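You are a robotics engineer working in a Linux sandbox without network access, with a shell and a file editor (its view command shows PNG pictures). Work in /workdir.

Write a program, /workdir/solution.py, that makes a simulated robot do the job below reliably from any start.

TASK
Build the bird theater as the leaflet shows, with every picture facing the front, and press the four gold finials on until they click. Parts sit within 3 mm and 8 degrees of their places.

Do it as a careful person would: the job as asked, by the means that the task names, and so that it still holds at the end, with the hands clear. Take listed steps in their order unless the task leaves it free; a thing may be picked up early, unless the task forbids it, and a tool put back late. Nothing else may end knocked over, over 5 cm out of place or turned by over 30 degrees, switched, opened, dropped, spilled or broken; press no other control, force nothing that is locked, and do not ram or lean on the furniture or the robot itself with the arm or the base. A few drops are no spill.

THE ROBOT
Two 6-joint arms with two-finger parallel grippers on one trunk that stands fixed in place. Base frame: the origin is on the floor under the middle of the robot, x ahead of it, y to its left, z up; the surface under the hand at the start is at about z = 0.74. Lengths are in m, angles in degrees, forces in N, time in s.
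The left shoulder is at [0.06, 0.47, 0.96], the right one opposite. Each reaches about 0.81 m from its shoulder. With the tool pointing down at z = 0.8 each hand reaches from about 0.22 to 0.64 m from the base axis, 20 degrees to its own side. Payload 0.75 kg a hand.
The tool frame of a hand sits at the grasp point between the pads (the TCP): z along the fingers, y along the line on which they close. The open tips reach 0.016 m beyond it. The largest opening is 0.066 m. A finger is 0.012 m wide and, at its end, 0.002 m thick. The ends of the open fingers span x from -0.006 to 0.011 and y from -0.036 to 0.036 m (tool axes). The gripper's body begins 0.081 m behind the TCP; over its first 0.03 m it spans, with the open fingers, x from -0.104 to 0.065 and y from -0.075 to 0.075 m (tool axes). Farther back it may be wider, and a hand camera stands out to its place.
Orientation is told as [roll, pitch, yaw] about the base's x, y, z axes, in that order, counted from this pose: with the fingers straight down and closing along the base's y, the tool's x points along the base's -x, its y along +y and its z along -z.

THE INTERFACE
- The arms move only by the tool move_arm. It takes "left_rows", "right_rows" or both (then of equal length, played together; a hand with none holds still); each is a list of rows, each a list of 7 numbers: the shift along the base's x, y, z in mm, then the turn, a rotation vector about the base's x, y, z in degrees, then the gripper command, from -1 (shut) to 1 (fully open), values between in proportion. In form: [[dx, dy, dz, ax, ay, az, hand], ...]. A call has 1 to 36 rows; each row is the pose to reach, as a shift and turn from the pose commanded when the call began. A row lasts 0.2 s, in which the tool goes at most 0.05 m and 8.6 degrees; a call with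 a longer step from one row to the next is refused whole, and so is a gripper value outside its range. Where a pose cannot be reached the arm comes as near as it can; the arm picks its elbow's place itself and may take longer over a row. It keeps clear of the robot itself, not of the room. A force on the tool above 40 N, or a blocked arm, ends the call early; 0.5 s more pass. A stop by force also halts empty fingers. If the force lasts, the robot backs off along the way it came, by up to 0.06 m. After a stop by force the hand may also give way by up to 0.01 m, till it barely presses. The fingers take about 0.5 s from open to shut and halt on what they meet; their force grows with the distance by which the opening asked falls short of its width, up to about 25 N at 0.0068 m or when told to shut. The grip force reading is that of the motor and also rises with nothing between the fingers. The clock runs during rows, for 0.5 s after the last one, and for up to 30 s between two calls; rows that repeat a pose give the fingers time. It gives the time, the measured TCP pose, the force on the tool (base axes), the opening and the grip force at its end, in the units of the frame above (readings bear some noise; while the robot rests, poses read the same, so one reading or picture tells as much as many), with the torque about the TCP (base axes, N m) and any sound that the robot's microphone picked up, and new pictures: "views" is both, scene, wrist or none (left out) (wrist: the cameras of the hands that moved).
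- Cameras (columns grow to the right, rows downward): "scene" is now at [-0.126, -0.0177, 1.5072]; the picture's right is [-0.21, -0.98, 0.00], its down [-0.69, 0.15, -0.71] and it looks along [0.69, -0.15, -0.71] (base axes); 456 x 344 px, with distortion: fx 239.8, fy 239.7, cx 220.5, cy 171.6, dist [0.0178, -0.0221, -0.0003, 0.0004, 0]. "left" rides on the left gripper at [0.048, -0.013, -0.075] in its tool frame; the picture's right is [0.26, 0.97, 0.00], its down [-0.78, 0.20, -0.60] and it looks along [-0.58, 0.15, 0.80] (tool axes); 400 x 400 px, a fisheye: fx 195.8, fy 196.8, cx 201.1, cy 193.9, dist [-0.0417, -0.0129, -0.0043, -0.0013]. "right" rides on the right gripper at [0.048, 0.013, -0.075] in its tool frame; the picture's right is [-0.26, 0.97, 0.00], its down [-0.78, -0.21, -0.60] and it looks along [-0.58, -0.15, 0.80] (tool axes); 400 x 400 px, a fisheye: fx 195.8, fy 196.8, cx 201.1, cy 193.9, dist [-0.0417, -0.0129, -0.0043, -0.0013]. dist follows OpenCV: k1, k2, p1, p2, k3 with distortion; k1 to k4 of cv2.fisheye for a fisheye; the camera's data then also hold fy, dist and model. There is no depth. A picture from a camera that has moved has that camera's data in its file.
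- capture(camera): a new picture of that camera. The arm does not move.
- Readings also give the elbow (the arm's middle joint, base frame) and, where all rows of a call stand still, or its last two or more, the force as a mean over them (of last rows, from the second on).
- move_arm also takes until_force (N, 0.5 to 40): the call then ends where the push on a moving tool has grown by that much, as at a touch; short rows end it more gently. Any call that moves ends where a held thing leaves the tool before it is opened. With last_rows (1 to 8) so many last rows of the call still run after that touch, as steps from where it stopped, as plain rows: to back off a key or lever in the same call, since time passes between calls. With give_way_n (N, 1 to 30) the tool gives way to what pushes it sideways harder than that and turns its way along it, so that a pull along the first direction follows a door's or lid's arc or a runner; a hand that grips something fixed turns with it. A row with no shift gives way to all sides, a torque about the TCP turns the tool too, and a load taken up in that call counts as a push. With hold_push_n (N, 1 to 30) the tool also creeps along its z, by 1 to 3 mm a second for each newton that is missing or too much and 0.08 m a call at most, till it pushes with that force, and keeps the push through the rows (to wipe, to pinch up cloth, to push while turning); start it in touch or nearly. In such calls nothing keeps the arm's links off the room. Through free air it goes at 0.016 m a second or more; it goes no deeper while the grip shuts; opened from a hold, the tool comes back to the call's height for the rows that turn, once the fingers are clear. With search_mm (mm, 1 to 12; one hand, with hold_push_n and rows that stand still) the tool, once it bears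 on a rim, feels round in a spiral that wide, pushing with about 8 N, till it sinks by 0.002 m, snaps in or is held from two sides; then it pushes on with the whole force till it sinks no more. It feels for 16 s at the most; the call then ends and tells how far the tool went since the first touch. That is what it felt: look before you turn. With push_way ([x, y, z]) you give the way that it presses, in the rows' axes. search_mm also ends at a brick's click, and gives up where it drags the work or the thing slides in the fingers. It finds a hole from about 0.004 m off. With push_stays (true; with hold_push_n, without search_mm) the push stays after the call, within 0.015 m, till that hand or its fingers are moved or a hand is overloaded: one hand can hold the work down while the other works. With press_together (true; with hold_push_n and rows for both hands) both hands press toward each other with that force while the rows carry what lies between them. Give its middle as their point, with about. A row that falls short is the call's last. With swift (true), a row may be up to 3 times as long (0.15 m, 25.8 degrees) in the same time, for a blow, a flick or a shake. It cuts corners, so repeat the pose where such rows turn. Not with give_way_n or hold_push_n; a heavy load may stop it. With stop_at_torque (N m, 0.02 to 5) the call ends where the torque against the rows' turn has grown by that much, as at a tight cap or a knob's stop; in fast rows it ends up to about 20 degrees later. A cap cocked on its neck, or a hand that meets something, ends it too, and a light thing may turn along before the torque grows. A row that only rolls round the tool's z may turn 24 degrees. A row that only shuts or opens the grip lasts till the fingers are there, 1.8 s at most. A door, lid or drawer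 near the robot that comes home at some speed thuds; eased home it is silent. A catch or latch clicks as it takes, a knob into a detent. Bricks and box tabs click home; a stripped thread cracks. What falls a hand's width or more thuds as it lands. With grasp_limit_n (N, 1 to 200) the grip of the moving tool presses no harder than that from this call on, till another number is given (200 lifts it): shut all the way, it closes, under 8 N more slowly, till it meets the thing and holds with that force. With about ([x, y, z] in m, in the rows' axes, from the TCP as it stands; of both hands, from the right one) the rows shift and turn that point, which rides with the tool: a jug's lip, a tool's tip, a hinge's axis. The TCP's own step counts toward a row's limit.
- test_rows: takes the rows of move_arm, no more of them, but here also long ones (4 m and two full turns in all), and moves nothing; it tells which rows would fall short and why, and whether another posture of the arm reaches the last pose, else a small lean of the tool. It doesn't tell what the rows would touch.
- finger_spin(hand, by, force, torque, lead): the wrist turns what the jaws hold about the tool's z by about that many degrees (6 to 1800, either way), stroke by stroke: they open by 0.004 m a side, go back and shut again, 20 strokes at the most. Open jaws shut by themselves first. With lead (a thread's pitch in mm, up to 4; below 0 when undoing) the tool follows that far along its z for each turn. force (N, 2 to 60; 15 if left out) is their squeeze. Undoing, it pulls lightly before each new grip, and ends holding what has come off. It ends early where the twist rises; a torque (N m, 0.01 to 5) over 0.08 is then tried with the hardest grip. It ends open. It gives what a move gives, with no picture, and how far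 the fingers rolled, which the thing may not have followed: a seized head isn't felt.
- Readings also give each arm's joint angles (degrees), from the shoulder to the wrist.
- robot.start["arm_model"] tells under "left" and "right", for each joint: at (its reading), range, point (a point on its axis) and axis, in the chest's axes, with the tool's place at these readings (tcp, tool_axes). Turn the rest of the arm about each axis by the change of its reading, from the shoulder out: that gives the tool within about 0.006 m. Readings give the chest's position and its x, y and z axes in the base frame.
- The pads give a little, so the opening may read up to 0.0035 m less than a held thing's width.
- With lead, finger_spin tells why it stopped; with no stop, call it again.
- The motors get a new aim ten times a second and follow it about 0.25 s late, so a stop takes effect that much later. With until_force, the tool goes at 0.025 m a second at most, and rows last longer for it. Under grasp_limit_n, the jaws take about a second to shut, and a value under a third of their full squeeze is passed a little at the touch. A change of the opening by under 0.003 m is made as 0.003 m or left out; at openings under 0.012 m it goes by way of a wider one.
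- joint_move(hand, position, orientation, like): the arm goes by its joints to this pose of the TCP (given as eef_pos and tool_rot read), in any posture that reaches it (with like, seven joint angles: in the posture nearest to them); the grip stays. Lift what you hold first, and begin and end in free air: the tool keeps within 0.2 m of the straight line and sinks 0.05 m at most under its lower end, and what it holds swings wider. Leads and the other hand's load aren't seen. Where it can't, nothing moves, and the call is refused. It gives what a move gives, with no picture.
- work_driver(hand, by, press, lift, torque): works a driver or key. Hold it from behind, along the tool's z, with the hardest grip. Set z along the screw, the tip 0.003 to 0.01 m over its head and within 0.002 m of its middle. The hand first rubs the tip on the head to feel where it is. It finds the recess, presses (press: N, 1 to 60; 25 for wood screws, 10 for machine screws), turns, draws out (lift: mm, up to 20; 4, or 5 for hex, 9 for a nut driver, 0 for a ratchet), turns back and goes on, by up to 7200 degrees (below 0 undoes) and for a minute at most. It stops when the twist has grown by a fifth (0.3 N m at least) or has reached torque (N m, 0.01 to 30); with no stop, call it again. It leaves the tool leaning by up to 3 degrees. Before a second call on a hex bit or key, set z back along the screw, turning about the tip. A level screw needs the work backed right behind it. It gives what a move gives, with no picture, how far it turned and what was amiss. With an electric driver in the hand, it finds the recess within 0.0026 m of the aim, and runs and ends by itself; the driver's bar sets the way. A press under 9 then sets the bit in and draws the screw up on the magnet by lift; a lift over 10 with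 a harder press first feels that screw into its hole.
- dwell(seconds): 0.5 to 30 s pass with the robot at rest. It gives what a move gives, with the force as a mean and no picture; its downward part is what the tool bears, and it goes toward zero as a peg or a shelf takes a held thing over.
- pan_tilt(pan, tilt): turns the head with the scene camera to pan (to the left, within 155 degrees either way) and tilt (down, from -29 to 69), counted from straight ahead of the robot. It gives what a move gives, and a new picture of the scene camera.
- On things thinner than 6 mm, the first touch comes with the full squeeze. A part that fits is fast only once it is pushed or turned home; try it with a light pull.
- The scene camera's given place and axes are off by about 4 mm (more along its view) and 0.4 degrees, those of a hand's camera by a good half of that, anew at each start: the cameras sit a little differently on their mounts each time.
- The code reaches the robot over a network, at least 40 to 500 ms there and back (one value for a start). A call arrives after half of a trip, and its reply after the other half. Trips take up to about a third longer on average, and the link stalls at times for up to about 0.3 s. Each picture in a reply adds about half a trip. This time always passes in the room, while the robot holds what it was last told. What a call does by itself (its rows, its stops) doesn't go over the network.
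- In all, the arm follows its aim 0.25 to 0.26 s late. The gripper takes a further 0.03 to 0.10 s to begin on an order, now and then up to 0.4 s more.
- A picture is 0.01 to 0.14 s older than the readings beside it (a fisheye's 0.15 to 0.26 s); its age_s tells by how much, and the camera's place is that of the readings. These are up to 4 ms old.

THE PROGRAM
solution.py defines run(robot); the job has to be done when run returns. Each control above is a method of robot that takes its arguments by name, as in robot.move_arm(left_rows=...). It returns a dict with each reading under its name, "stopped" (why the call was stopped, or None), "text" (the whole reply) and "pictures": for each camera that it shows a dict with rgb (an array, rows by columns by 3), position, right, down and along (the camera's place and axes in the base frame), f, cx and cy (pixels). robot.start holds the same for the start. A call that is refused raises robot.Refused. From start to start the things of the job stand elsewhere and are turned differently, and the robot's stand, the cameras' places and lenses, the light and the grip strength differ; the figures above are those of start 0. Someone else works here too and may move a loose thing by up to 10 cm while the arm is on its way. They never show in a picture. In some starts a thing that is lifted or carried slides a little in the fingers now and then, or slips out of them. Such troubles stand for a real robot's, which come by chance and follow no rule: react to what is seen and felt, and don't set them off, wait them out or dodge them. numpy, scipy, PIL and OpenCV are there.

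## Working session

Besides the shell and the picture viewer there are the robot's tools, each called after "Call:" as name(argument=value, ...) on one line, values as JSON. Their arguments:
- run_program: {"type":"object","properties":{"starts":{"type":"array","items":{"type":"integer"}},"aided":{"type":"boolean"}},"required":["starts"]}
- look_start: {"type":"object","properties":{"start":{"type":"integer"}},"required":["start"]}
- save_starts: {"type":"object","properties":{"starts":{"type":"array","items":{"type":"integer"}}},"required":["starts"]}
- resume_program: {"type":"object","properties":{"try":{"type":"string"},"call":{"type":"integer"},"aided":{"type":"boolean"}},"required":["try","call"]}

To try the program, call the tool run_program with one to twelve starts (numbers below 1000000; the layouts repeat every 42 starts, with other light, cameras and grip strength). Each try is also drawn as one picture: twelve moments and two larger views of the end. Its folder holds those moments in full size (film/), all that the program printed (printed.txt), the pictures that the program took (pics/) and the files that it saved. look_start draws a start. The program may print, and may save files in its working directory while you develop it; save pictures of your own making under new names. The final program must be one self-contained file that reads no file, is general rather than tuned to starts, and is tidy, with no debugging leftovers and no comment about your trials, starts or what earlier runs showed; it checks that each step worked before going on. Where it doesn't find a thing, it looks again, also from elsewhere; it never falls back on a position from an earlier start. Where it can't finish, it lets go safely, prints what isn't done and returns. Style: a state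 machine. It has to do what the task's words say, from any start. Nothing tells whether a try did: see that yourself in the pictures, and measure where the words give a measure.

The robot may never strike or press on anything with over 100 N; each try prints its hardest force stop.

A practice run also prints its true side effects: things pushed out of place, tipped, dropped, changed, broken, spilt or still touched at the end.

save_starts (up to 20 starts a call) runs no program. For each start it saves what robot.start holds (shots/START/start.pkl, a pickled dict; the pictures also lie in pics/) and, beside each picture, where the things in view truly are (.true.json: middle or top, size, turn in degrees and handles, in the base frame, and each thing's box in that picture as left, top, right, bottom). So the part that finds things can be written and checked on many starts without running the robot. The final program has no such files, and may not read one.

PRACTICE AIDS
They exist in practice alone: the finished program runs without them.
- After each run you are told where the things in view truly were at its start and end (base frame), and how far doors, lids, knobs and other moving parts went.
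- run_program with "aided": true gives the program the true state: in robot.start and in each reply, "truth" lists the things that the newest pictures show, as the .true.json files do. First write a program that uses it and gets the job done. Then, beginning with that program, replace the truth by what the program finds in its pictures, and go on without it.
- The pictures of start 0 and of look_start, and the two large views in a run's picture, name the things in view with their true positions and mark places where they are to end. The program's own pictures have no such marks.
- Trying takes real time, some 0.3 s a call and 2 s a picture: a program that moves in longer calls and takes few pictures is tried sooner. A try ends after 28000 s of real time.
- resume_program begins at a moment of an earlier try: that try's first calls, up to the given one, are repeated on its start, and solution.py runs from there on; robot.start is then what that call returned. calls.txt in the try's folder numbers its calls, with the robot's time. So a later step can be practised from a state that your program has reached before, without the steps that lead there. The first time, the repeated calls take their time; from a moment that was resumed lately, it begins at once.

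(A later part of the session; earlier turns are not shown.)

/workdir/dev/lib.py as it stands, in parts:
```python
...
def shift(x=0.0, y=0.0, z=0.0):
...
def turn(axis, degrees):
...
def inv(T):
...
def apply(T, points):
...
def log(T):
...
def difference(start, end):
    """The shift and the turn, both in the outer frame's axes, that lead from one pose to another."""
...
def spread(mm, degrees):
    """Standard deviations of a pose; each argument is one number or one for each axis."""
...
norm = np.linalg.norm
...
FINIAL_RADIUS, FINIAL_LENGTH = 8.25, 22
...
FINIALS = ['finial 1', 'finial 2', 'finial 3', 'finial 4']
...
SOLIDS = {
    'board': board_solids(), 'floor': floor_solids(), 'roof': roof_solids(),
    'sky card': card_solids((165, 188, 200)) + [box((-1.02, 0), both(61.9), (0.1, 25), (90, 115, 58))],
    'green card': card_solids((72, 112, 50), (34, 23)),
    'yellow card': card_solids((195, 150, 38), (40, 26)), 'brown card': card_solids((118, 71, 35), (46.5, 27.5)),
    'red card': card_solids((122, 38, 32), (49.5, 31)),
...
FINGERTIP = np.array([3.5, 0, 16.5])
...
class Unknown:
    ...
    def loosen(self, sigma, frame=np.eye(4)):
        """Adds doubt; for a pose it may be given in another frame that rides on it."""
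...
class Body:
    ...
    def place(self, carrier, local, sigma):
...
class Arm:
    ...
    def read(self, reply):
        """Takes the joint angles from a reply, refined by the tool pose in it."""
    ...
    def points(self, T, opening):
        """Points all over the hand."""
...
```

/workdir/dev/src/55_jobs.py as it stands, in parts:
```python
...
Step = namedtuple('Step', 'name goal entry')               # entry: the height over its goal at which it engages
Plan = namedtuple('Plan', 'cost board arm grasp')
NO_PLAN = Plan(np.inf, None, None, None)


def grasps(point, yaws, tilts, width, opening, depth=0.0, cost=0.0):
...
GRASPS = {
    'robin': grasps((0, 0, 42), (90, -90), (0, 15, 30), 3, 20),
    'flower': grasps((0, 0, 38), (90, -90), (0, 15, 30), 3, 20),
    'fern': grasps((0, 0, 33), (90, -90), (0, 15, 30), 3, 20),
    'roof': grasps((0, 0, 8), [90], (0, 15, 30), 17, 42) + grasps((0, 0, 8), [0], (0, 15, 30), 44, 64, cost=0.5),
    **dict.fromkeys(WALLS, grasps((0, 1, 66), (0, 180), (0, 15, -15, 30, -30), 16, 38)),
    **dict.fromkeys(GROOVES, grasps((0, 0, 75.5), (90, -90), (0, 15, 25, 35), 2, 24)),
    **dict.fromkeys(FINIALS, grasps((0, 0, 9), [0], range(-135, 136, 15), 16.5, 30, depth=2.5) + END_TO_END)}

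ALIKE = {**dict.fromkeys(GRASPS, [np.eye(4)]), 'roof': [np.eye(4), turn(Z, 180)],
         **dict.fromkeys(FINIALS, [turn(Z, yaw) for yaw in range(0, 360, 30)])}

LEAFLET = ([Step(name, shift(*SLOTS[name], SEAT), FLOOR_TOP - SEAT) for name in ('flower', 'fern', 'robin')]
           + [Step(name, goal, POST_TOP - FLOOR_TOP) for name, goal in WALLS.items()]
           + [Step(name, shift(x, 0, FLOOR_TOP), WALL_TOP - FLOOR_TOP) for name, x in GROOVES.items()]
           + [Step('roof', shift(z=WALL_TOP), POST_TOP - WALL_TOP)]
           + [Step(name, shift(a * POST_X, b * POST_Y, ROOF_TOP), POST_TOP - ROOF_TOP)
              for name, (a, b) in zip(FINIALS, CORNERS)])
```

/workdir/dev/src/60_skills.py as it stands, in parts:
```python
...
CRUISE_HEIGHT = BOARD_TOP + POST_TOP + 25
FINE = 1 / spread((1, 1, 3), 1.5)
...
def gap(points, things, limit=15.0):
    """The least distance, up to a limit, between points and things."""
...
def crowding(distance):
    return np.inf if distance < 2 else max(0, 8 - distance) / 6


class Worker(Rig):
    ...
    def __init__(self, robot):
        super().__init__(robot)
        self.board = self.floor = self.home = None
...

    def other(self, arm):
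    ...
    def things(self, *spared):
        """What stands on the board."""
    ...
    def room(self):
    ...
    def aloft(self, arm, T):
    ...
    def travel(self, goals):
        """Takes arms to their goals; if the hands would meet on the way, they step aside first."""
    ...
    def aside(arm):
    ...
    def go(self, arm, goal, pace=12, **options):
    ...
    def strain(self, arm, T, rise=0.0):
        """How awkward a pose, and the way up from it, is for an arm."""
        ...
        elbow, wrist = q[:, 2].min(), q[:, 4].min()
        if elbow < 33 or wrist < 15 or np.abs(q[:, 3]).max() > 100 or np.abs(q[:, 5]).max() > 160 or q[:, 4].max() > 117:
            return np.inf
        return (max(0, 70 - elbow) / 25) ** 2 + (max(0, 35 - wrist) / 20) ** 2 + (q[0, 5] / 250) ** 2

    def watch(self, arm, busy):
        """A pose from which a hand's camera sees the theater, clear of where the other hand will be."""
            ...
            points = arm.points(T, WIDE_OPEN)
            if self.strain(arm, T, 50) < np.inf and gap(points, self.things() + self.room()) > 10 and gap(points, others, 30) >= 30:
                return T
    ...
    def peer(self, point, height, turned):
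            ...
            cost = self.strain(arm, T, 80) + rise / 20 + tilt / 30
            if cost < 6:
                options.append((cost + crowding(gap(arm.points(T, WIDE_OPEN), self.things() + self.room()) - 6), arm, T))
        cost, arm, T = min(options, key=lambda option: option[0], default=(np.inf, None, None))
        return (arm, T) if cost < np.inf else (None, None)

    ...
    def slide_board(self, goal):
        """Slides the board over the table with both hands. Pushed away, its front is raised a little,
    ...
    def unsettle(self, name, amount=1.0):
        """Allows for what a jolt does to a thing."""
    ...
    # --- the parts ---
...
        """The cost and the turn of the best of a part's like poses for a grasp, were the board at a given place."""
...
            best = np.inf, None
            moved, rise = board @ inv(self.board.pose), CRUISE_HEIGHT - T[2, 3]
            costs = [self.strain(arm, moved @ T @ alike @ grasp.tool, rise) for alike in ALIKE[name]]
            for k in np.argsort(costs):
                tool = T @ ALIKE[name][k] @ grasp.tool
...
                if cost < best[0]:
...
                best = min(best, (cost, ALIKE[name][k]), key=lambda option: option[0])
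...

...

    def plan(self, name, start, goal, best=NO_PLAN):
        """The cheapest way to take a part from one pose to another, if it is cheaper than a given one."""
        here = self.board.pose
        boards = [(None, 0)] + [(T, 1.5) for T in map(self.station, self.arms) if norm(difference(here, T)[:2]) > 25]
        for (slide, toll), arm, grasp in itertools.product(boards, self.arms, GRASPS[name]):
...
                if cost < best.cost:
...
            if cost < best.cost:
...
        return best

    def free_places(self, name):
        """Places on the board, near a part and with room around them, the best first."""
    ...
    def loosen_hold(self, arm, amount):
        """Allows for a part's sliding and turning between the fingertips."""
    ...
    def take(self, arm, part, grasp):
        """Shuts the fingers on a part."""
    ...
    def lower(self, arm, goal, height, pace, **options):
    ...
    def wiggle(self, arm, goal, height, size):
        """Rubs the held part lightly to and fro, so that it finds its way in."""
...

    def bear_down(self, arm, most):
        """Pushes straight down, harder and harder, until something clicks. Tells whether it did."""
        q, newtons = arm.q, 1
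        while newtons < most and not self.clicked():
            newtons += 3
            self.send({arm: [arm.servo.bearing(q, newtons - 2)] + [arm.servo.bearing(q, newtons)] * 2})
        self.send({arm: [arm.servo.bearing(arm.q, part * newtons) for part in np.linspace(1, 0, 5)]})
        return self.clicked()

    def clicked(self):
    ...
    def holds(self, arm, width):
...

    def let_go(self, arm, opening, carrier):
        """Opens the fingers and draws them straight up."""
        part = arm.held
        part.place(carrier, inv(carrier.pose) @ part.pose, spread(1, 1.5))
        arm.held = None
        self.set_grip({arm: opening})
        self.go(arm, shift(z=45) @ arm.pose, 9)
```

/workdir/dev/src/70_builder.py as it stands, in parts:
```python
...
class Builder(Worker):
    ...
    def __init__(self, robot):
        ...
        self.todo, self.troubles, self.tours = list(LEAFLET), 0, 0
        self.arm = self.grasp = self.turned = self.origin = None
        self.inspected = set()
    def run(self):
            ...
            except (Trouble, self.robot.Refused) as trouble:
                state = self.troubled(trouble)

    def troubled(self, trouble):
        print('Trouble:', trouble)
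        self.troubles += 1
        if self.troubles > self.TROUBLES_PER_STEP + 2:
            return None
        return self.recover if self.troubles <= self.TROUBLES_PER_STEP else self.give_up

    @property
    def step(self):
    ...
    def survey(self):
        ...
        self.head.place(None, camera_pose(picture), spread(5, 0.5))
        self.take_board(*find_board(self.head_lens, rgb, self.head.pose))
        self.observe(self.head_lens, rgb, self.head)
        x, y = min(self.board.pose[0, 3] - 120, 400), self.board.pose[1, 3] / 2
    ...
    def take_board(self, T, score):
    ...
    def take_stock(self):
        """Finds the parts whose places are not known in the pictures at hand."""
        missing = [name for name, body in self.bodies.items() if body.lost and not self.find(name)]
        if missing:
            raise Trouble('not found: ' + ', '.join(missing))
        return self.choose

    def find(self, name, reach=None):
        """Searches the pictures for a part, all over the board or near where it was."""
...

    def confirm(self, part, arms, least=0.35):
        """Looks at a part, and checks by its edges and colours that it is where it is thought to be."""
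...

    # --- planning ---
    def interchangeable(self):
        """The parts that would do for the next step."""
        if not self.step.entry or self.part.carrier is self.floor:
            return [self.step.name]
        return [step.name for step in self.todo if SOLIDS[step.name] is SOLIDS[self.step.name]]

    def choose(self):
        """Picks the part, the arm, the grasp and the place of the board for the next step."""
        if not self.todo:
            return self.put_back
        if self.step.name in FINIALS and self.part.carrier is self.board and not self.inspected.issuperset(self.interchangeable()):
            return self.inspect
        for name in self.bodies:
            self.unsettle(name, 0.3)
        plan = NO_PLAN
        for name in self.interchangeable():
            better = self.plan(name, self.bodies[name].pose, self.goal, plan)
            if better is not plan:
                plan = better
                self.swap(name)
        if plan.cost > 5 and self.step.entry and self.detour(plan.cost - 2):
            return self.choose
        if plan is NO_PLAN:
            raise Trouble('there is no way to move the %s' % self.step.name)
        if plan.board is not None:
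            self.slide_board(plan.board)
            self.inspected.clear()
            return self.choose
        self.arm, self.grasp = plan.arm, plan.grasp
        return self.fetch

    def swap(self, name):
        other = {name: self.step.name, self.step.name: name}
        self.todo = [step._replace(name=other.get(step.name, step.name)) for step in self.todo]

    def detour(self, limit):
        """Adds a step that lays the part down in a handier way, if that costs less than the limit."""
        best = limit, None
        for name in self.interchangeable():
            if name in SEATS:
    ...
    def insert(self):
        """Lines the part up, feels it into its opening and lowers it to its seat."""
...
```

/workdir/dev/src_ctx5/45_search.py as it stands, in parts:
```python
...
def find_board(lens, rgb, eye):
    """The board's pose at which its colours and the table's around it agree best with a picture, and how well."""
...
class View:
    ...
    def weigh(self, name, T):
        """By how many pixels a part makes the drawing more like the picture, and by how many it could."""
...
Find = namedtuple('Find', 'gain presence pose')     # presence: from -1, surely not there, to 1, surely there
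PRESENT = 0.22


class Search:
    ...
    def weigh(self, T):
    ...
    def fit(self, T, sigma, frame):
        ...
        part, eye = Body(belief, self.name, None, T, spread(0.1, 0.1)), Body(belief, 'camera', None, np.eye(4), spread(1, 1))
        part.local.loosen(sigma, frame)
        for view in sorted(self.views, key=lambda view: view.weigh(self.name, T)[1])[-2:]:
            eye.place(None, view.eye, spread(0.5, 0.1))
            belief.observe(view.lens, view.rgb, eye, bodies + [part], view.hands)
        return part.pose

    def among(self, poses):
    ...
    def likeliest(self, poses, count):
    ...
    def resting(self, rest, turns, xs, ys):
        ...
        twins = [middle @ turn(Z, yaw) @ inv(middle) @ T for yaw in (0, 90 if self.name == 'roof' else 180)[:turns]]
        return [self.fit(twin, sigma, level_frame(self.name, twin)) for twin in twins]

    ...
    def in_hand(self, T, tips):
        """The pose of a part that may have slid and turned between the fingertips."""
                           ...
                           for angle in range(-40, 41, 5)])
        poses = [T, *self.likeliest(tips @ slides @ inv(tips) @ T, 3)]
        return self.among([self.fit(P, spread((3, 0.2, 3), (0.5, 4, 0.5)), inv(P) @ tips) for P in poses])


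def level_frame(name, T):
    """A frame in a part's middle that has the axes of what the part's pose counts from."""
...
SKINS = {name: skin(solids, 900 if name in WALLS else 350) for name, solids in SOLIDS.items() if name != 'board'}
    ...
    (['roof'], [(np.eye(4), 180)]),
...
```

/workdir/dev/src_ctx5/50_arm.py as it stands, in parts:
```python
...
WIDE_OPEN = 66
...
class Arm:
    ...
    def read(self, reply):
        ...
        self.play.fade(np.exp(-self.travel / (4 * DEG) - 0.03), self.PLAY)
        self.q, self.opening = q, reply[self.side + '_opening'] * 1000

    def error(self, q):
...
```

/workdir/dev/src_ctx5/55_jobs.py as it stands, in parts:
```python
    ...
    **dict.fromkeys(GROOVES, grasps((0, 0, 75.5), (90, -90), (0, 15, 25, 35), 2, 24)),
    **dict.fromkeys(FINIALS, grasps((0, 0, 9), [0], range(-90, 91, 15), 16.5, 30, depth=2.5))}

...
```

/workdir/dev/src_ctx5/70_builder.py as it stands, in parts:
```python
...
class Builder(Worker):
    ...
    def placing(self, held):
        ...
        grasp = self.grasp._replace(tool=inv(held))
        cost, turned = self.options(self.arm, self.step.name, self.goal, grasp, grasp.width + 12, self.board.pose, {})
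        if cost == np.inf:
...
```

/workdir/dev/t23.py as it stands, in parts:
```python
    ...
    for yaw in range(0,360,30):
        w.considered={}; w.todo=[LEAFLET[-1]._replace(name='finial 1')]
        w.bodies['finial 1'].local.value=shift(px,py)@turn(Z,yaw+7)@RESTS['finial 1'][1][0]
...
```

```bash
cd /workdir/dev; export OMP_NUM_THREADS=1; python3 - <<'E'
p='src/55_jobs.py'; s=open(p).read()
s=s.replace("range(-90, 91, 15), 16.5, 30","range(-135, 136, 15), 16.5, 30")
s=s.replace("[turn(Z, yaw) for yaw in range(0, 360, 15)])}","[turn(Z, yaw) for yaw in range(0, 360, 30)])}")
open(p,'w').write(s)
p='src/60_skills.py'; s=open(p).read()
a=s.index("    def options(self"); b=s.index("    def free_places")
s=s[:a]+'''    def options(self, arm, name, T, grasp, opening, board):
        """The cost and the turn of the best of a part's like poses for a grasp, were the board at a given place."""
        key = arm.side, name, opening, np.hstack([T, grasp.tool, board]).tobytes()
        if key not in self.considered:
            best = np.inf, None
            moved, rise = board @ inv(self.board.pose), CRUISE_HEIGHT - T[2, 3]
            costs = [self.strain(arm, moved @ T @ alike @ grasp.tool, rise) for alike in ALIKE[name]]
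            for k in np.argsort(costs):
                tool = T @ ALIKE[name][k] @ grasp.tool
                cost = costs[k] + (costs[k] < best[0] and self.hindrance(name, tool, opening))
                if cost < best[0]:
                    cost += crowding(gap(arm.points(moved @ tool, opening), self.room()) - 3)
                best = min(best, (cost, ALIKE[name][k]), key=lambda option: option[0])
            self.considered[key] = best
        return self.considered[key]

    def hindrance(self, name, tool, opening):
        """How much the other things are in the way of a hand."""
        key = name, opening, tool.round(1).tobytes()
        if key not in self.considered:
            self.considered[key] = crowding(gap(self.left.points(tool, opening), self.things(self.bodies[name])))
        return self.considered[key]

    def plan(self, name, start, goal, best=NO_PLAN):
        """The cheapest way to take a part from one pose to another, if it is cheaper than a given one."""
        here = self.board.pose
        boards = [(None, 0)] + [(T, 1.5) for T in map(self.station, self.arms) if norm(difference(here, T)[:2]) > 25]
        for (slide, toll), arm, grasp in itertools.product(boards, self.arms, GRASPS[name]):
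            board, cost, turns = here if slide is None else slide, toll + grasp.cost, {}
            ends = [('start', start, grasp.opening), ('goal', goal, grasp.width + 12)]
            for end, T, opening in ends if np.allclose(start, self.bodies[name].pose) else ends[::-1]:
                if cost < best.cost:
                    more, turns[end] = self.options(arm, name, T, grasp, opening, board)
                    cost += more
            if cost < best.cost:
                best = Plan(cost, slide, arm, grasp._replace(tool=turns['start'] @ grasp.tool))
        return best

'''+s[b:]
s=s.replace("        self.board = self.floor = self.home = None\n","        self.board = self.floor = self.home = None\n        self.considered = {}\n")
open(p,'w').write(s)
p='src/70_builder.py'; s=open(p).read()
s=s.replace("self.board.pose, {})","self.board.pose)")
open(p,'w').write(s)
E
./mk e13.py; sed -i "s/        w.todo=\[LEAFLET\[-1\]/        w.considered={}; w.todo=[LEAFLET[-1]/; s/for px,py in .*/for px,py in ((-41,-107),(-66,-104)):/" t23.py
(timeout 560 python3 t23.py 445 > /tmp/a.txt 2>&1 & timeout 560 python3 t23.py 595 > /tmp/b.txt 2>&1; wait); cat /tmp/a.txt /tmp/b.txt
```

```text
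[ 400. -110.  750.]
(-41, -107) 0:->2.8e 30:->2.9e 60:->3.5n 90:->3.0n 120:->2.9n 150:->3.3e 180:->2.5e 210:->2.8e 240:4.2n 270:3.1n 300:3.1n 330:->3.6e 51s
(-66, -108) 0:->2.8e 30:->2.9e 60:->3.5n 90:->3.1n 120:->2.9n 150:->NONE 180:->2.5e 210:->2.7e 240:->3.4n 270:3.2n 300:3.2n 330:->NONE 58s
(-50, -122) 0:->2.8e 30:->2.8e 60:->3.4n 90:->3.1n 120:->3.2n 150:->3.3e 180:4.6nS 210:5.5nS>NONE 240:4.0n 270:3.1n 300:3.2n 330:->3.5e 48s
[ 460. -176.  750.]
(-41, -107) 0:->2.5e 30:->2.8e 60:->3.3n 90:->3.0n 120:->3.0n 150:->2.8e 180:->2.5e 210:6.2nS>NONE 240:3.4n 270:3.0n 300:3.1n 330:->2.8e 51s
(-66, -108) 0:->2.5e 30:->2.7e 60:->3.2n 90:->3.0n 120:->3.0n 150:->3.3e 180:5.5nS>NONE 210:->2.7e 240:3.2n 270:3.0n 300:3.2n 330:->3.3e 52s
(-50, -122) 0:->2.5e 30:->2.5e 60:->3.1n 90:->2.9n 120:->3.0n 150:->2.8e 180:4.6nS 210:3.5n 240:3.1n 270:3.0n 300:3.2n 330:->2.8e 44s
```

```bash
cd /workdir/dev; export OMP_NUM_THREADS=1; sed -i 's/\[turn(Z, yaw) for yaw in range(0, 360, 30)\])}/[turn(Z, yaw) for yaw in range(0, 360, 15)])}/' src/55_jobs.py; ./mk e13.py; sed -i 's/for px,py in ((-41,-107),(-66,-108),(-50,-122)):/for px,py in ((-66,-108),(-62,-102),(-80,-110)):/' t23.py; grep "for px" t23.py
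(timeout 560 python3 t23.py 445 > /tmp/a.txt 2>&1 & timeout 560 python3 t23.py 520 > /tmp/b.txt 2>&1; wait); cat /tmp/a.txt /tmp/b.txt
```

```text
for px,py in((-41,-107),(-66,-108),(-50,-122)):
[ 400. -110.  750.]
(-41, -107) 0:->2.5e 30:->2.8e 60:->3.5n 90:->3.0n 120:->3.0n 150:->3.0e 180:->2.5e 210:->2.8e 240:3.6n 270:3.1n 300:3.1n 330:->3.0e 103s
(-66, -108) 0:->2.5e 30:->2.7e 60:->3.5n 90:->3.0n 120:->3.0n 150:->2.9e 180:->2.6e 210:->2.7e 240:3.5n 270:3.1n 300:3.2n 330:->2.9e 100s
(-50, -122) 0:->2.5e 30:->2.5e 60:->3.4n 90:->3.0n 120:->3.0n 150:->2.9e 180:4.6nS 210:3.7n 240:3.4n 270:3.1n 300:3.2n 330:->2.9e 89s
[ 400. -110.  750.]
(-41, -107) 0:->2.5e 30:->2.8e 60:->3.5n 90:->3.0n 120:->3.0n 150:->3.0e 180:->2.5e 210:->2.8e 240:3.6n 270:3.1n 300:3.1n 330:->3.0e 102s
(-66, -108) 0:->2.5e 30:->2.7e 60:->3.5n 90:->3.0n 120:->3.0n 150:->2.9e 180:->2.6e 210:->2.7e 240:3.5n 270:3.1n 300:3.2n 330:->2.9e 102s
(-50, -122) 0:->2.5e 30:->2.5e 60:->3.4n 90:->3.0n 120:->3.0n 150:->2.9e 180:4.6nS 210:3.7n 240:3.4n 270:3.1n 300:3.2n 330:->2.9e 92s
```

```bash
cd /workdir/dev; export OMP_NUM_THREADS=1; python3 - <<'E'
def edit(p, *pairs):
    s=open(p).read()
    for a,b in pairs:
        assert s.count(a)==1,(p,a,s.count(a))
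        s=s.replace(a,b)
    open(p,'w').write(s)
edit('src/45_search.py',
("PRESENT = 0.22\n", '''Fit = namedtuple('Fit', 'score pose')
PRESENT = 0.22


def agreement(reports, presence):
    """One figure for how well a part's edges and colours agree with some pictures."""
    counts, shares = np.array(reports).T
    return counts @ shares / (counts.sum() + 3) + 0.4 * presence
'''),
('''        part.local.loosen(sigma, frame)
        for view''','''        part.local.loosen(sigma, frame)
        reports = []
        for view'''),
('''            belief.observe(view.lens, view.rgb, eye, bodies + [part], view.hands)
        return part.pose
''','''            reports.append(belief.observe(view.lens, view.rgb, eye, bodies + [part], view.hands)[self.name])
        return Fit(agreement(reports, self.weigh(part.pose).presence), part.pose)
'''),
("level_frame(self.name, twin)) for twin in twins]","level_frame(self.name, twin)).pose for twin in twins]"),
('''        poses = [T, *self.likeliest(tips @ slides @ inv(tips) @ T, 3)]
        return self.among([self.fit(P, spread((3, 0.2, 3), (0.5, 4, 0.5)), inv(P) @ tips) for P in poses])
''','''        poses = [shift(z=z) @ T for z in (0, 5, -5, -10, -15, -20)] + list(self.likeliest(tips @ slides @ inv(tips) @ T, 2))
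        return first_or_better([self.fit(P, spread((2, 0.2, 2), (0.5, 3, 0.5)), inv(P) @ tips) for P in poses])

    def in_guides(self, T, highest):
        """The pose of a part that sits at its goal or has stuck above it."""
        return first_or_better([self.fit(shift(z=z) @ T, spread((1, 1, 2), 1.5), shift(*MIDDLES[self.name]))
                                for z in np.arange(0, highest + 1, 5)])


def first_or_better(fits):
    """The first fit, unless another is clearly better."""
    best = max(fits, key=lambda fit: fit.score)
    return best if best.score > fits[0].score + 0.05 else fits[0]
'''))
edit('src/55_jobs.py',
("NO_PLAN = Plan(np.inf, None, None, None)\n","RISKY = 20                                                 # the cost of a pose that leaves no margin\n"))
edit('src/50_arm.py',
("        self.q, self.opening = q, reply[self.side + '_opening'] * 1000\n",
 "        self.q, self.opening, self.push = q, reply[self.side + '_opening'] * 1000, norm(reply[self.side + '_ft_force'])\n"))
edit('src/60_skills.py',
("    return np.inf if distance < 2 else max(0, 8 - distance) / 6\n","    return np.inf if distance < 0 else RISKY * (distance < 2) + max(0, 8 - distance) / 6\n"),
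('''        if elbow < 33 or wrist < 15 or np.abs(q[:, 3]).max() > 100 or np.abs(q[:, 5]).max() > 160 or q[:, 4].max() > 117:
            return np.inf
        return (max''','''        near_limits = elbow < 33 or wrist < 15 or (np.abs(q[:, 3:]) > (100, 117, 160)).any()
        return RISKY * near_limits + (max'''),
("self.strain(arm, T, 50) < np.inf","self.strain(arm, T, 50) < RISKY"),
('''            if cost < 6:
                options.append((cost + crowding(gap(arm.points(T, WIDE_OPEN), self.things() + self.room()) - 6), arm, T))
        cost, arm, T = min(options, key=lambda option: option[0], default=(np.inf, None, None))
        return (arm, T) if cost < np.inf else (None, None)''','''            if cost < 6:
                options.append((cost + crowding(gap(arm.points(T, WIDE_OPEN), self.things() + self.room()) - 6), arm, T))
        cost, arm, T = min(options, key=lambda option: option[0], default=(np.inf, None, None))
        return (arm, T) if cost < RISKY else (None, None)'''),
('''    def plan(self, name, start, goal, best=NO_PLAN):
        """The cheapest way to take a part from one pose to another, if it is cheaper than a given one."""
        here = self.board.pose
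''','''    def plan(self, name, start, goal, limit):
        """The cheapest way to take a part from one pose to another. It has no arm if none costs less than the limit."""
        here, best = self.board.pose, Plan(limit, None, None, None)
'''),
('''    def bear_down(self, arm, most):
        """Pushes straight down, harder and harder, until something clicks. Tells whether it did."""
        q, newtons = arm.q, 1
        while newtons < most and not self.clicked():
            newtons += 3
            self.send({arm: [arm.servo.bearing(q, newtons - 2)] + [arm.servo.bearing(q, newtons)] * 2})
        self.send({arm: [arm.servo.bearing(arm.q, part * newtons) for part in np.linspace(1, 0, 5)]})
        return self.clicked()
''','''    def slide_home(self, arm, goal, height):
        """Lowers an engaged part until it stops. Gives the height at which it seems to be then."""
        while True:
            aim = max(height - 16, -2)
            height = self.lower(arm, goal, aim, 4, hold=True)
            if height > max(aim, 0) + 3:
                stuck = self.wiggle(arm, goal, height - 2.5, 2.5)
                height = self.lower(arm, goal, stuck - 7, 1.5, hold=True)
                if height > stuck - 3.5:
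                    break
            elif aim == -2:
                break
        self.move({arm: [arm.q]}, free=False)
        return height

    def bear_down(self, arm, most):
        """Pushes straight down, harder and harder, until something clicks or the push reads that many newtons."""
        q, newtons = arm.q, 4
        while arm.push < most and newtons < 1.4 * most and not self.clicked():
            newtons += 4
            self.send({arm: [arm.servo.bearing(q, newtons - 2)] + [arm.servo.bearing(q, newtons)] * 2})
        self.send({arm: [arm.servo.bearing(arm.q, part * newtons) for part in np.linspace(1, 0, 5)]})
'''),
('''    def let_go(self, arm, opening, carrier):
        """Opens the fingers and draws them straight up."""
        part = arm.held
        part.place(carrier, inv(carrier.pose) @ part.pose, spread(1, 1.5))
        arm.held = None
''','''    def let_go(self, arm, opening):
        """Opens the fingers and draws them straight up."""
        part, arm.held = arm.held, None
        part.place(self.board, inv(self.board.pose) @ part.pose, spread(1, 1.5))
'''))
s=open('src/70_builder.py').read()
a=s.index("    # --- planning ---")
head=s[:a]
for x,y in (
('''        if self.troubles > self.TROUBLES_PER_STEP + 2:
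            return None
        return self.recover if self.troubles <= self.TROUBLES_PER_STEP else self.give_up
''','''        if self.troubles <= self.TROUBLES_PER_STEP:
            return self.recover
        return self.give_up if self.troubles == self.TROUBLES_PER_STEP + 1 else None
'''),
("self.arm = self.grasp = self.turned = self.origin = None","self.arm = self.grasp = self.turned = self.taken_at = None"),
("        self.take_board(*find_board(self.head_lens, rgb, self.head.pose))\n","        if self.todo == LEAFLET:\n            self.take_board(*find_board(self.head_lens, rgb, self.head.pose))\n"),
('''        """Finds the parts whose places are not known in the pictures at hand."""
        missing =''','''        """Finds the parts that are not where they were, or whose places are not known, in the pictures at hand."""
        for name, body in self.bodies.items():
            if body.carrier is self.board and body is not self.floor and not body.lost:
                body.lost = self.search(name).weigh(body.local.value).presence < PRESENT
        if self.taken_at is not None and self.part.lost and self.step.entry and self.find_in_theater(0.45):
            return self.judge
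        missing ='''),
):
    assert head.count(x)==1,x
    head=head.replace(x,y)
head=head.replace("if self.todo == LEAFLET:","if len(self.todo) == len(LEAFLET):")
a=head.index("    def confirm(self")
head=head[:a]+'''    def look_afresh(self, *arms):
        self.views = []
        return [self.look(arm) for arm in arms]

    def confirm(self, least):
        """Looks at the part, and checks by its edges and colours that it is where it is thought to be."""
        part, (report,) = self.part, self.look_afresh(self.arm)
        presence = self.search(part.name).weigh(inv(self.board.pose) @ part.pose).presence
        if agreement([report[part.name]], presence) < least:
            raise Trouble('the %s is not where it was' % part.name)

    def check_hold(self, doubt):
        """Looks with both hands' cameras how the part hangs in the fingers, where it may have slid."""
        arm, part = self.arm, self.part
        for _ in range(3):
            self.loosen_hold(arm, doubt)
            self.look_afresh(self.other(arm), arm)
            tool, points = inv(self.board.pose) @ arm.pose, SKINS[part.name][0]
            fit = self.search(part.name).in_hand(tool @ part.local.value, tool @ shift(*FINGERTIP))
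            if norm(apply(fit.pose, points) - apply(tool @ part.local.value, points), axis=1).mean() < 2.5:
                break
            part.place(arm, inv(tool) @ fit.pose, spread(0.3, 0.6))
        if fit.score < 0.3 or not self.holds(arm, self.grasp.width):
            raise Trouble('the %s is not held as it should be' % part.name)

    def find_in_theater(self, least):
        """Searches the pictures for the part at and above its goal."""
        floor = self.floor.local.value
        fit = self.search(self.step.name).in_guides(floor @ self.step.goal, min(self.step.entry, 25))
        if fit.score >= least:
            self.part.place(self.floor, inv(floor) @ fit.pose, spread(0.4, 0.5))
        return fit.score >= least

'''
tail='''    # --- planning ---
    def interchangeable(self):
        """The parts that would do for the next step."""
        if not self.step.entry or self.part.carrier is self.floor:
            return [self.step.name]
        return [step.name for step in self.todo if SOLIDS[step.name] is SOLIDS[self.step.name]]

    def choose(self):
        """Picks the part, the arm, the grasp and the place of the board for the next step."""
        self.considered, self.taken_at = {}, None
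        if not self.todo:
            return self.put_back
        if any(body.lost for body in self.bodies.values()):
            return self.survey
        if self.step.name in FINIALS and self.part.carrier is self.board and not self.inspected.issuperset(self.interchangeable()):
            return self.inspect
        for name in self.bodies:
            self.unsettle(name, 0.3)
        plan = Plan(RISKY * (1 if self.troubles < 3 else 3), None, None, None)
        for name in self.interchangeable():
            better = self.plan(name, self.bodies[name].pose, self.goal, plan.cost)
            if better.arm:
                plan = better
                self.swap(name)
        if plan.cost > 5 and self.step.entry and self.detour(plan.cost - 2):
            return self.choose
        if not plan.arm:
            raise Trouble('there is no way to move the %s' % self.step.name)
        if plan.board is not None:
            self.slide_board(plan.board)
            self.inspected.clear()
            return self.choose
        self.arm, self.grasp = plan.arm, plan.grasp
        return self.fetch

    def swap(self, name):
        other = {name: self.step.name, self.step.name: name}
        self.todo = [step._replace(name=other.get(step.name, step.name)) for step in self.todo]

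    def detour(self, limit):
        """Adds a step that lays the part down in a handier way, if that costs less than the limit."""
        for name in self.interchangeable():
            if name in SEATS:
                continue
            place, best = self.free_places(name)[0], None
            for T in [place @ turn(Z, yaw) @ rest for rest, turns in RESTS[name] for yaw in range(0, 360, 30)[:turns]]:
                onward = self.plan(name, T, self.goal, min(limit, 5))
                there = onward.arm and self.plan(name, self.bodies[name].pose, T, limit - onward.cost)
                if there and there.arm:
                    limit, best = onward.cost + there.cost - 1e-6, Step(name, inv(self.floor.pose) @ T, 0)
            if best:
                self.swap(name)
                self.todo.insert(0, best)
                return True
        return False

    # --- putting a part in ---
    def fetch(self):
        """Takes the part, looking at it on the way down."""
        arm, part, grasp, other = self.arm, self.part, self.grasp, self.other(self.arm)
        tall = apply(part.pose, SKINS[part.name][0])[:, 2].max() - apply(part.pose @ grasp.tool, FINGERTIP)[2]
        self.find_turn(inv(grasp.tool))
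        view = self.watch(other, [part.pose @ grasp.tool, self.goal @ self.turned @ grasp.tool])
        arm.grip, other.grip = grasp.opening, WIDE_OPEN
        goals = {arm: shift(z=tall + 40) @ part.pose @ grasp.tool}
        if norm(difference(other.pose, view) / spread(1, 1)) > 10:
            goals[other] = view
        self.travel(goals)
        for height, least in ((tall + 6, 0.35 if self.troubles else 0.45), (0, 0.3)):
            self.unsettle(part.name)
            self.confirm(least)
            self.go(arm, shift(z=height) @ part.pose @ grasp.tool, 10)
        self.settle(arm, part.pose @ grasp.tool, within=1.5, tries=3)
        self.taken_at, self.heard = inv(self.board.pose) @ arm.pose, ''
        self.take(arm, part, grasp)
        self.go(arm, shift(z=30) @ arm.pose, 6, free=False)
        return self.carry

    def find_turn(self, held):
        """Chooses among the goal's like poses for a part that is held so."""
        grasp, self.considered = self.grasp._replace(tool=inv(held)), {}
        cost, self.turned = self.options(self.arm, self.step.name, self.goal, grasp, grasp.width + 12, self.board.pose)
        if cost == np.inf:
            raise Trouble('the %s cannot be set in as it is held' % self.step.name)

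    def over(self, height):
        """The tool's pose at which the held part is so high over its goal."""
        return shift(z=height) @ self.goal @ self.turned @ inv(self.part.local.value)

    def carry(self):
        """Brings the part over its place."""
        self.find_turn(self.part.local.value)
        self.travel({self.arm: self.over(self.step.entry + 25)})
        self.check_hold(2)
        return self.engage if self.step.entry else self.set_down

    def set_down(self):
        """Lays the part on the board."""
        self.go(self.arm, self.over(7), 6)
        self.lower(self.arm, self.goal @ self.turned, -1, 1.5)
        self.let_go(self.arm, self.grasp.width + 10)
        self.inspected.discard(self.todo.pop(0).name)
        return self.choose

    def engage(self):
        """Lines the part up and feels it into its slot, into its grooves or onto its posts."""
        arm, part, entry = self.arm, self.part, self.step.entry
        for attempt in range(4):
            self.go(arm, self.over(entry + 6), 6, free=not attempt)
            self.check_hold(0.5 + attempt)
            self.settle(arm, self.over(entry + 5), part.local.value[:3, 3], 0.9, FINE, 3)
            goal = self.goal @ self.turned
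            if self.lower(arm, goal, entry - 2.5, 1.5) > entry - 1.8:
                self.wiggle(arm, goal, entry - 2.5, 3.2 + 0.6 * attempt)
            if self.lower(arm, goal, entry - 7, 1.5, hold=True) < entry - 3.5 or self.clicked():
                return self.seat
        raise Trouble('the %s does not go in' % part.name)

    def seat(self):
        """Lowers the part to its seat. It may seem to stop short of it, if it has slid in the fingers."""
        if self.slide_home(self.arm, self.goal @ self.turned, self.step.entry - 7) > 25:
            raise Trouble('the %s is stuck' % self.step.name)
        if self.step.name in FINIALS:
            self.bear_down(self.arm, 11)
        return self.release

    def release(self):
        self.let_go(self.arm, max(14, self.grasp.width + 10))
        return self.check

    def check(self):
        """Looks where the part has come to rest."""
        self.part.place(self.floor, self.step.goal, spread(1, 1.5))
        self.look_afresh(self.other(self.arm), self.arm)
        if not self.find_in_theater(0.25):
            self.part.lost = True
            raise Trouble('the %s is not in its place' % self.step.name)
        return self.judge

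    def judge(self):
        """Ticks the step off if the part sits in its place; if not, it is pressed on or put in anew."""
        middle = shift(*MIDDLES[self.step.name])
        miss = log(inv(self.step.goal @ middle) @ self.part.local.value @ middle) / spread(1, 1)
        if self.step.name not in FINIALS:
            done = norm(miss[:2]) < 3 and abs(miss[2]) < 2.2 and norm(miss[3:5]) < 7
        else:
            done = self.clicked()
            if not done and miss[2] < 5 and self.troubles % 3 < 2:
                return self.press
        if done:
            self.todo.pop(0)
            self.troubles = 0
        elif not self.troubled('the %s does not sit right' % self.step.name) == self.recover:
            return self.give_up
        return self.choose

    def press(self):
        """Presses the finial down with the shut fingertips until it clicks."""
        arm, self.considered = self.arm, {}
        options = [(*self.options(arm, self.step.name, self.goal, grasp, 0, self.board.pose), grasp)
                   for grasp in grasps((0, 0, FINIAL_LENGTH + 1), [0], (0, 15, 30), 0, 0)]
        cost, turned, grasp = min(options, key=lambda option: option[0] + option[2].cost)
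        if cost == np.inf:
            raise Trouble('the %s is out of reach' % self.step.name)
        arm.grip = 0
        self.travel({arm: shift(z=20) @ self.goal @ turned @ grasp.tool})
        self.look_afresh(self.other(arm), arm)
        top = self.goal @ turned @ grasp.tool
        self.go(arm, shift(z=4) @ top, 6)
        self.settle(arm, shift(z=4) @ top, within=0.7, weights=FINE)
        self.go(arm, shift(z=-1.5) @ top, 1.5, free=False)
        self.bear_down(arm, 31)
        self.go(arm, shift(z=35) @ top, 8, free=False)
        arm.grip = WIDE_OPEN
        if not self.clicked():
            raise Trouble('the %s has not clicked' % self.step.name)
        return self.check

    # --- after a trouble, and at the end ---
    def recover(self):
        """Finds out where the part has got to, and goes on from there."""
        arm = self.arm
        if arm and arm.held and self.clicked():
            return self.release
        if arm and arm.held and self.holds(arm, self.grasp.width):
            self.go(arm, self.aloft(arm, arm.pose), 8, free=False)
            self.unsettle('floor', 5)
            self.check_hold(3) if False else None
            return self.carry if self.troubles % 3 else self.lay_back
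        if arm and arm.held:
            arm.held.place(self.board, inv(self.board.pose) @ arm.held.pose, spread(1, 1))
            arm.held.lost, arm.held = True, None
        self.withdraw()
        if self.board and self.todo and self.part.carrier is self.floor and not self.part.lost and self.troubles < 3:
            return self.check
        if self.board and self.todo:
            self.part.lost = True
        return self.survey

    def withdraw(self):
        """Opens the fingers a little and lifts the hands clear."""
        self.set_grip({arm: min(max(arm.grip, arm.opening + 10), WIDE_OPEN) for arm in self.arms})
        self.move({arm: arm.line(self.aloft(arm, arm.pose), 12) for arm in self.arms}, free=False)

    def lay_back(self):
        """Puts the held part down where it was taken."""
        arm, part, tool = self.arm, self.part, self.board.pose @ self.taken_at
        lowest = [apply(tool @ held, SKINS[part.name][0])[:, 2].min() for held in (inv(self.grasp.tool), part.local.value)]
        tool = shift(z=lowest[0] - lowest[1]) @ tool
        self.travel({arm: shift(z=25) @ tool})
        self.go(arm, tool, 3, free=False)
        self.let_go(arm, self.grasp.opening)
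        part.lost = True
        return self.survey

    def put_back(self):
        """Slides the board back to where it lay."""
        goal = shift(x=-8) @ self.home
        if norm(difference(self.board.pose, goal)[:2]) > 20:
            self.slide_board(goal)
            return self.put_back
        self.travel({arm: self.aside(arm) for arm in self.arms})

    def give_up(self):
        """Tells what is left undone, lets go and tidies up."""
        print('Not done:', ', '.join(dict.fromkeys(step.name for step in self.todo)) or 'putting the board back')
        if self.arm and self.arm.held:
            self.lay_back()
        self.withdraw()
        return self.put_back if self.board else None
'''
tail=tail.replace("            self.check_hold(3) if False else None\n","")
tail=tail.replace('''        elif not self.troubled('the %s does not sit right' % self.step.name) == self.recover:
            return self.give_up
        return self.choose
''','''            return self.choose
        return self.troubled('the %s does not sit right' % self.step.name, self.choose)
''')
head=head.replace('''    def troubled(self, trouble):
        print''','''    def troubled(self, trouble, remedy):
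        """Counts a trouble. The remedy is the next state, unless this step has had too many."""
        print''').replace("            return self.recover\n","            return remedy\n").replace("state = self.troubled(trouble)","state = self.troubled(trouble, self.recover)")
open('src/70_builder.py','w').write(head+tail)
E
sed -n 1,110p src/70_builder.py | sed -n 14,85p
```

```text
    def run(self):
        state = self.survey
        while state:
            try:
                state = state()
            except (Trouble, self.robot.Refused) as trouble:
                state = self.troubled(trouble, self.recover)

    def troubled(self, trouble, remedy):
        """Counts a trouble. The remedy is the next state, unless this step has had too many."""
        print('Trouble:', trouble)
        self.troubles += 1
        if self.troubles <= self.TROUBLES_PER_STEP:
            return remedy
        return self.give_up if self.troubles == self.TROUBLES_PER_STEP + 1 else None

    @property
    def step(self):
        return self.todo[0]

    @property
    def part(self):
        return self.bodies[self.step.name]

    @property
    def goal(self):
        return self.floor.pose @ self.step.goal

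    # --- finding things ---
    def survey(self):
        """Looks over the whole board with all three cameras, which also calibrates arms and cameras."""
        self.views, away = [], {arm: self.aside(arm) for arm in self.arms}
        if self.board:
            self.travel(away)
        else:
            self.move({arm: arm.swing(goal, 35) for arm, goal in away.items()})
        picture = self.robot.pan_tilt(pan=(0, 12, -12)[self.tours % 3], tilt=52)['pictures']['scene']
        rgb = picture['rgb'].astype(np.float32)
        self.head.place(None, camera_pose(picture), spread(5, 0.5))
        if len(self.todo) == len(LEAFLET):
            self.take_board(*find_board(self.head_lens, rgb, self.head.pose))
        self.observe(self.head_lens, rgb, self.head)
        x, y = min(self.board.pose[0, 3] - 120, 400), self.board.pose[1, 3] / 2
        x, lower = x + (0, 50, 20)[self.tours % 3], (0, 15, -30)[self.tours % 3]
        for k, (dx, dy, z, yaw, tilt, opening) in enumerate(self.TOUR):
            for arm in self.arms:
                arm.grip = opening
            self.travel({arm: hand_at((x + dx, y + arm.sign * (dy - lower), BOARD_TOP + z), -arm.sign * yaw, tilt) for arm in self.arms})
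            for arm in self.arms:
                rgb = self.picture(arm)
                if k < 2 and not self.tours:
                    arm.find_fingers(rgb)
                self.observe(arm.lens, rgb, arm.camera)
        if not self.tours:
            self.home = self.board.pose
        self.tours += 1
        return self.take_stock

    def take_board(self, T, score):
        sigma = spread((6, 6, 0.3), (0.05, 0.05, 1.5))
        if self.board is None:
            if score < 0.3:
                raise Trouble('the board is not to be seen')
            self.home, self.board = T, self.add('board', None, T, sigma)
            self.floor = self.add('floor', self.board, np.eye(4), spread((0.4, 0.4, 0.1), (0.05, 0.05, 0.3)))
            for name in ['green card', 'yellow card', 'brown card', 'red card', 'sky card', *SLOTS, 'roof', *WALLS, *FINIALS]:
                self.add(name, self.board, np.eye(4), sigma).lost = True
        elif score > 0.3 and norm(difference(self.board.pose, T)[:2]) > 25:
            self.board.place(None, T, sigma)

    def take_stock(self):
```

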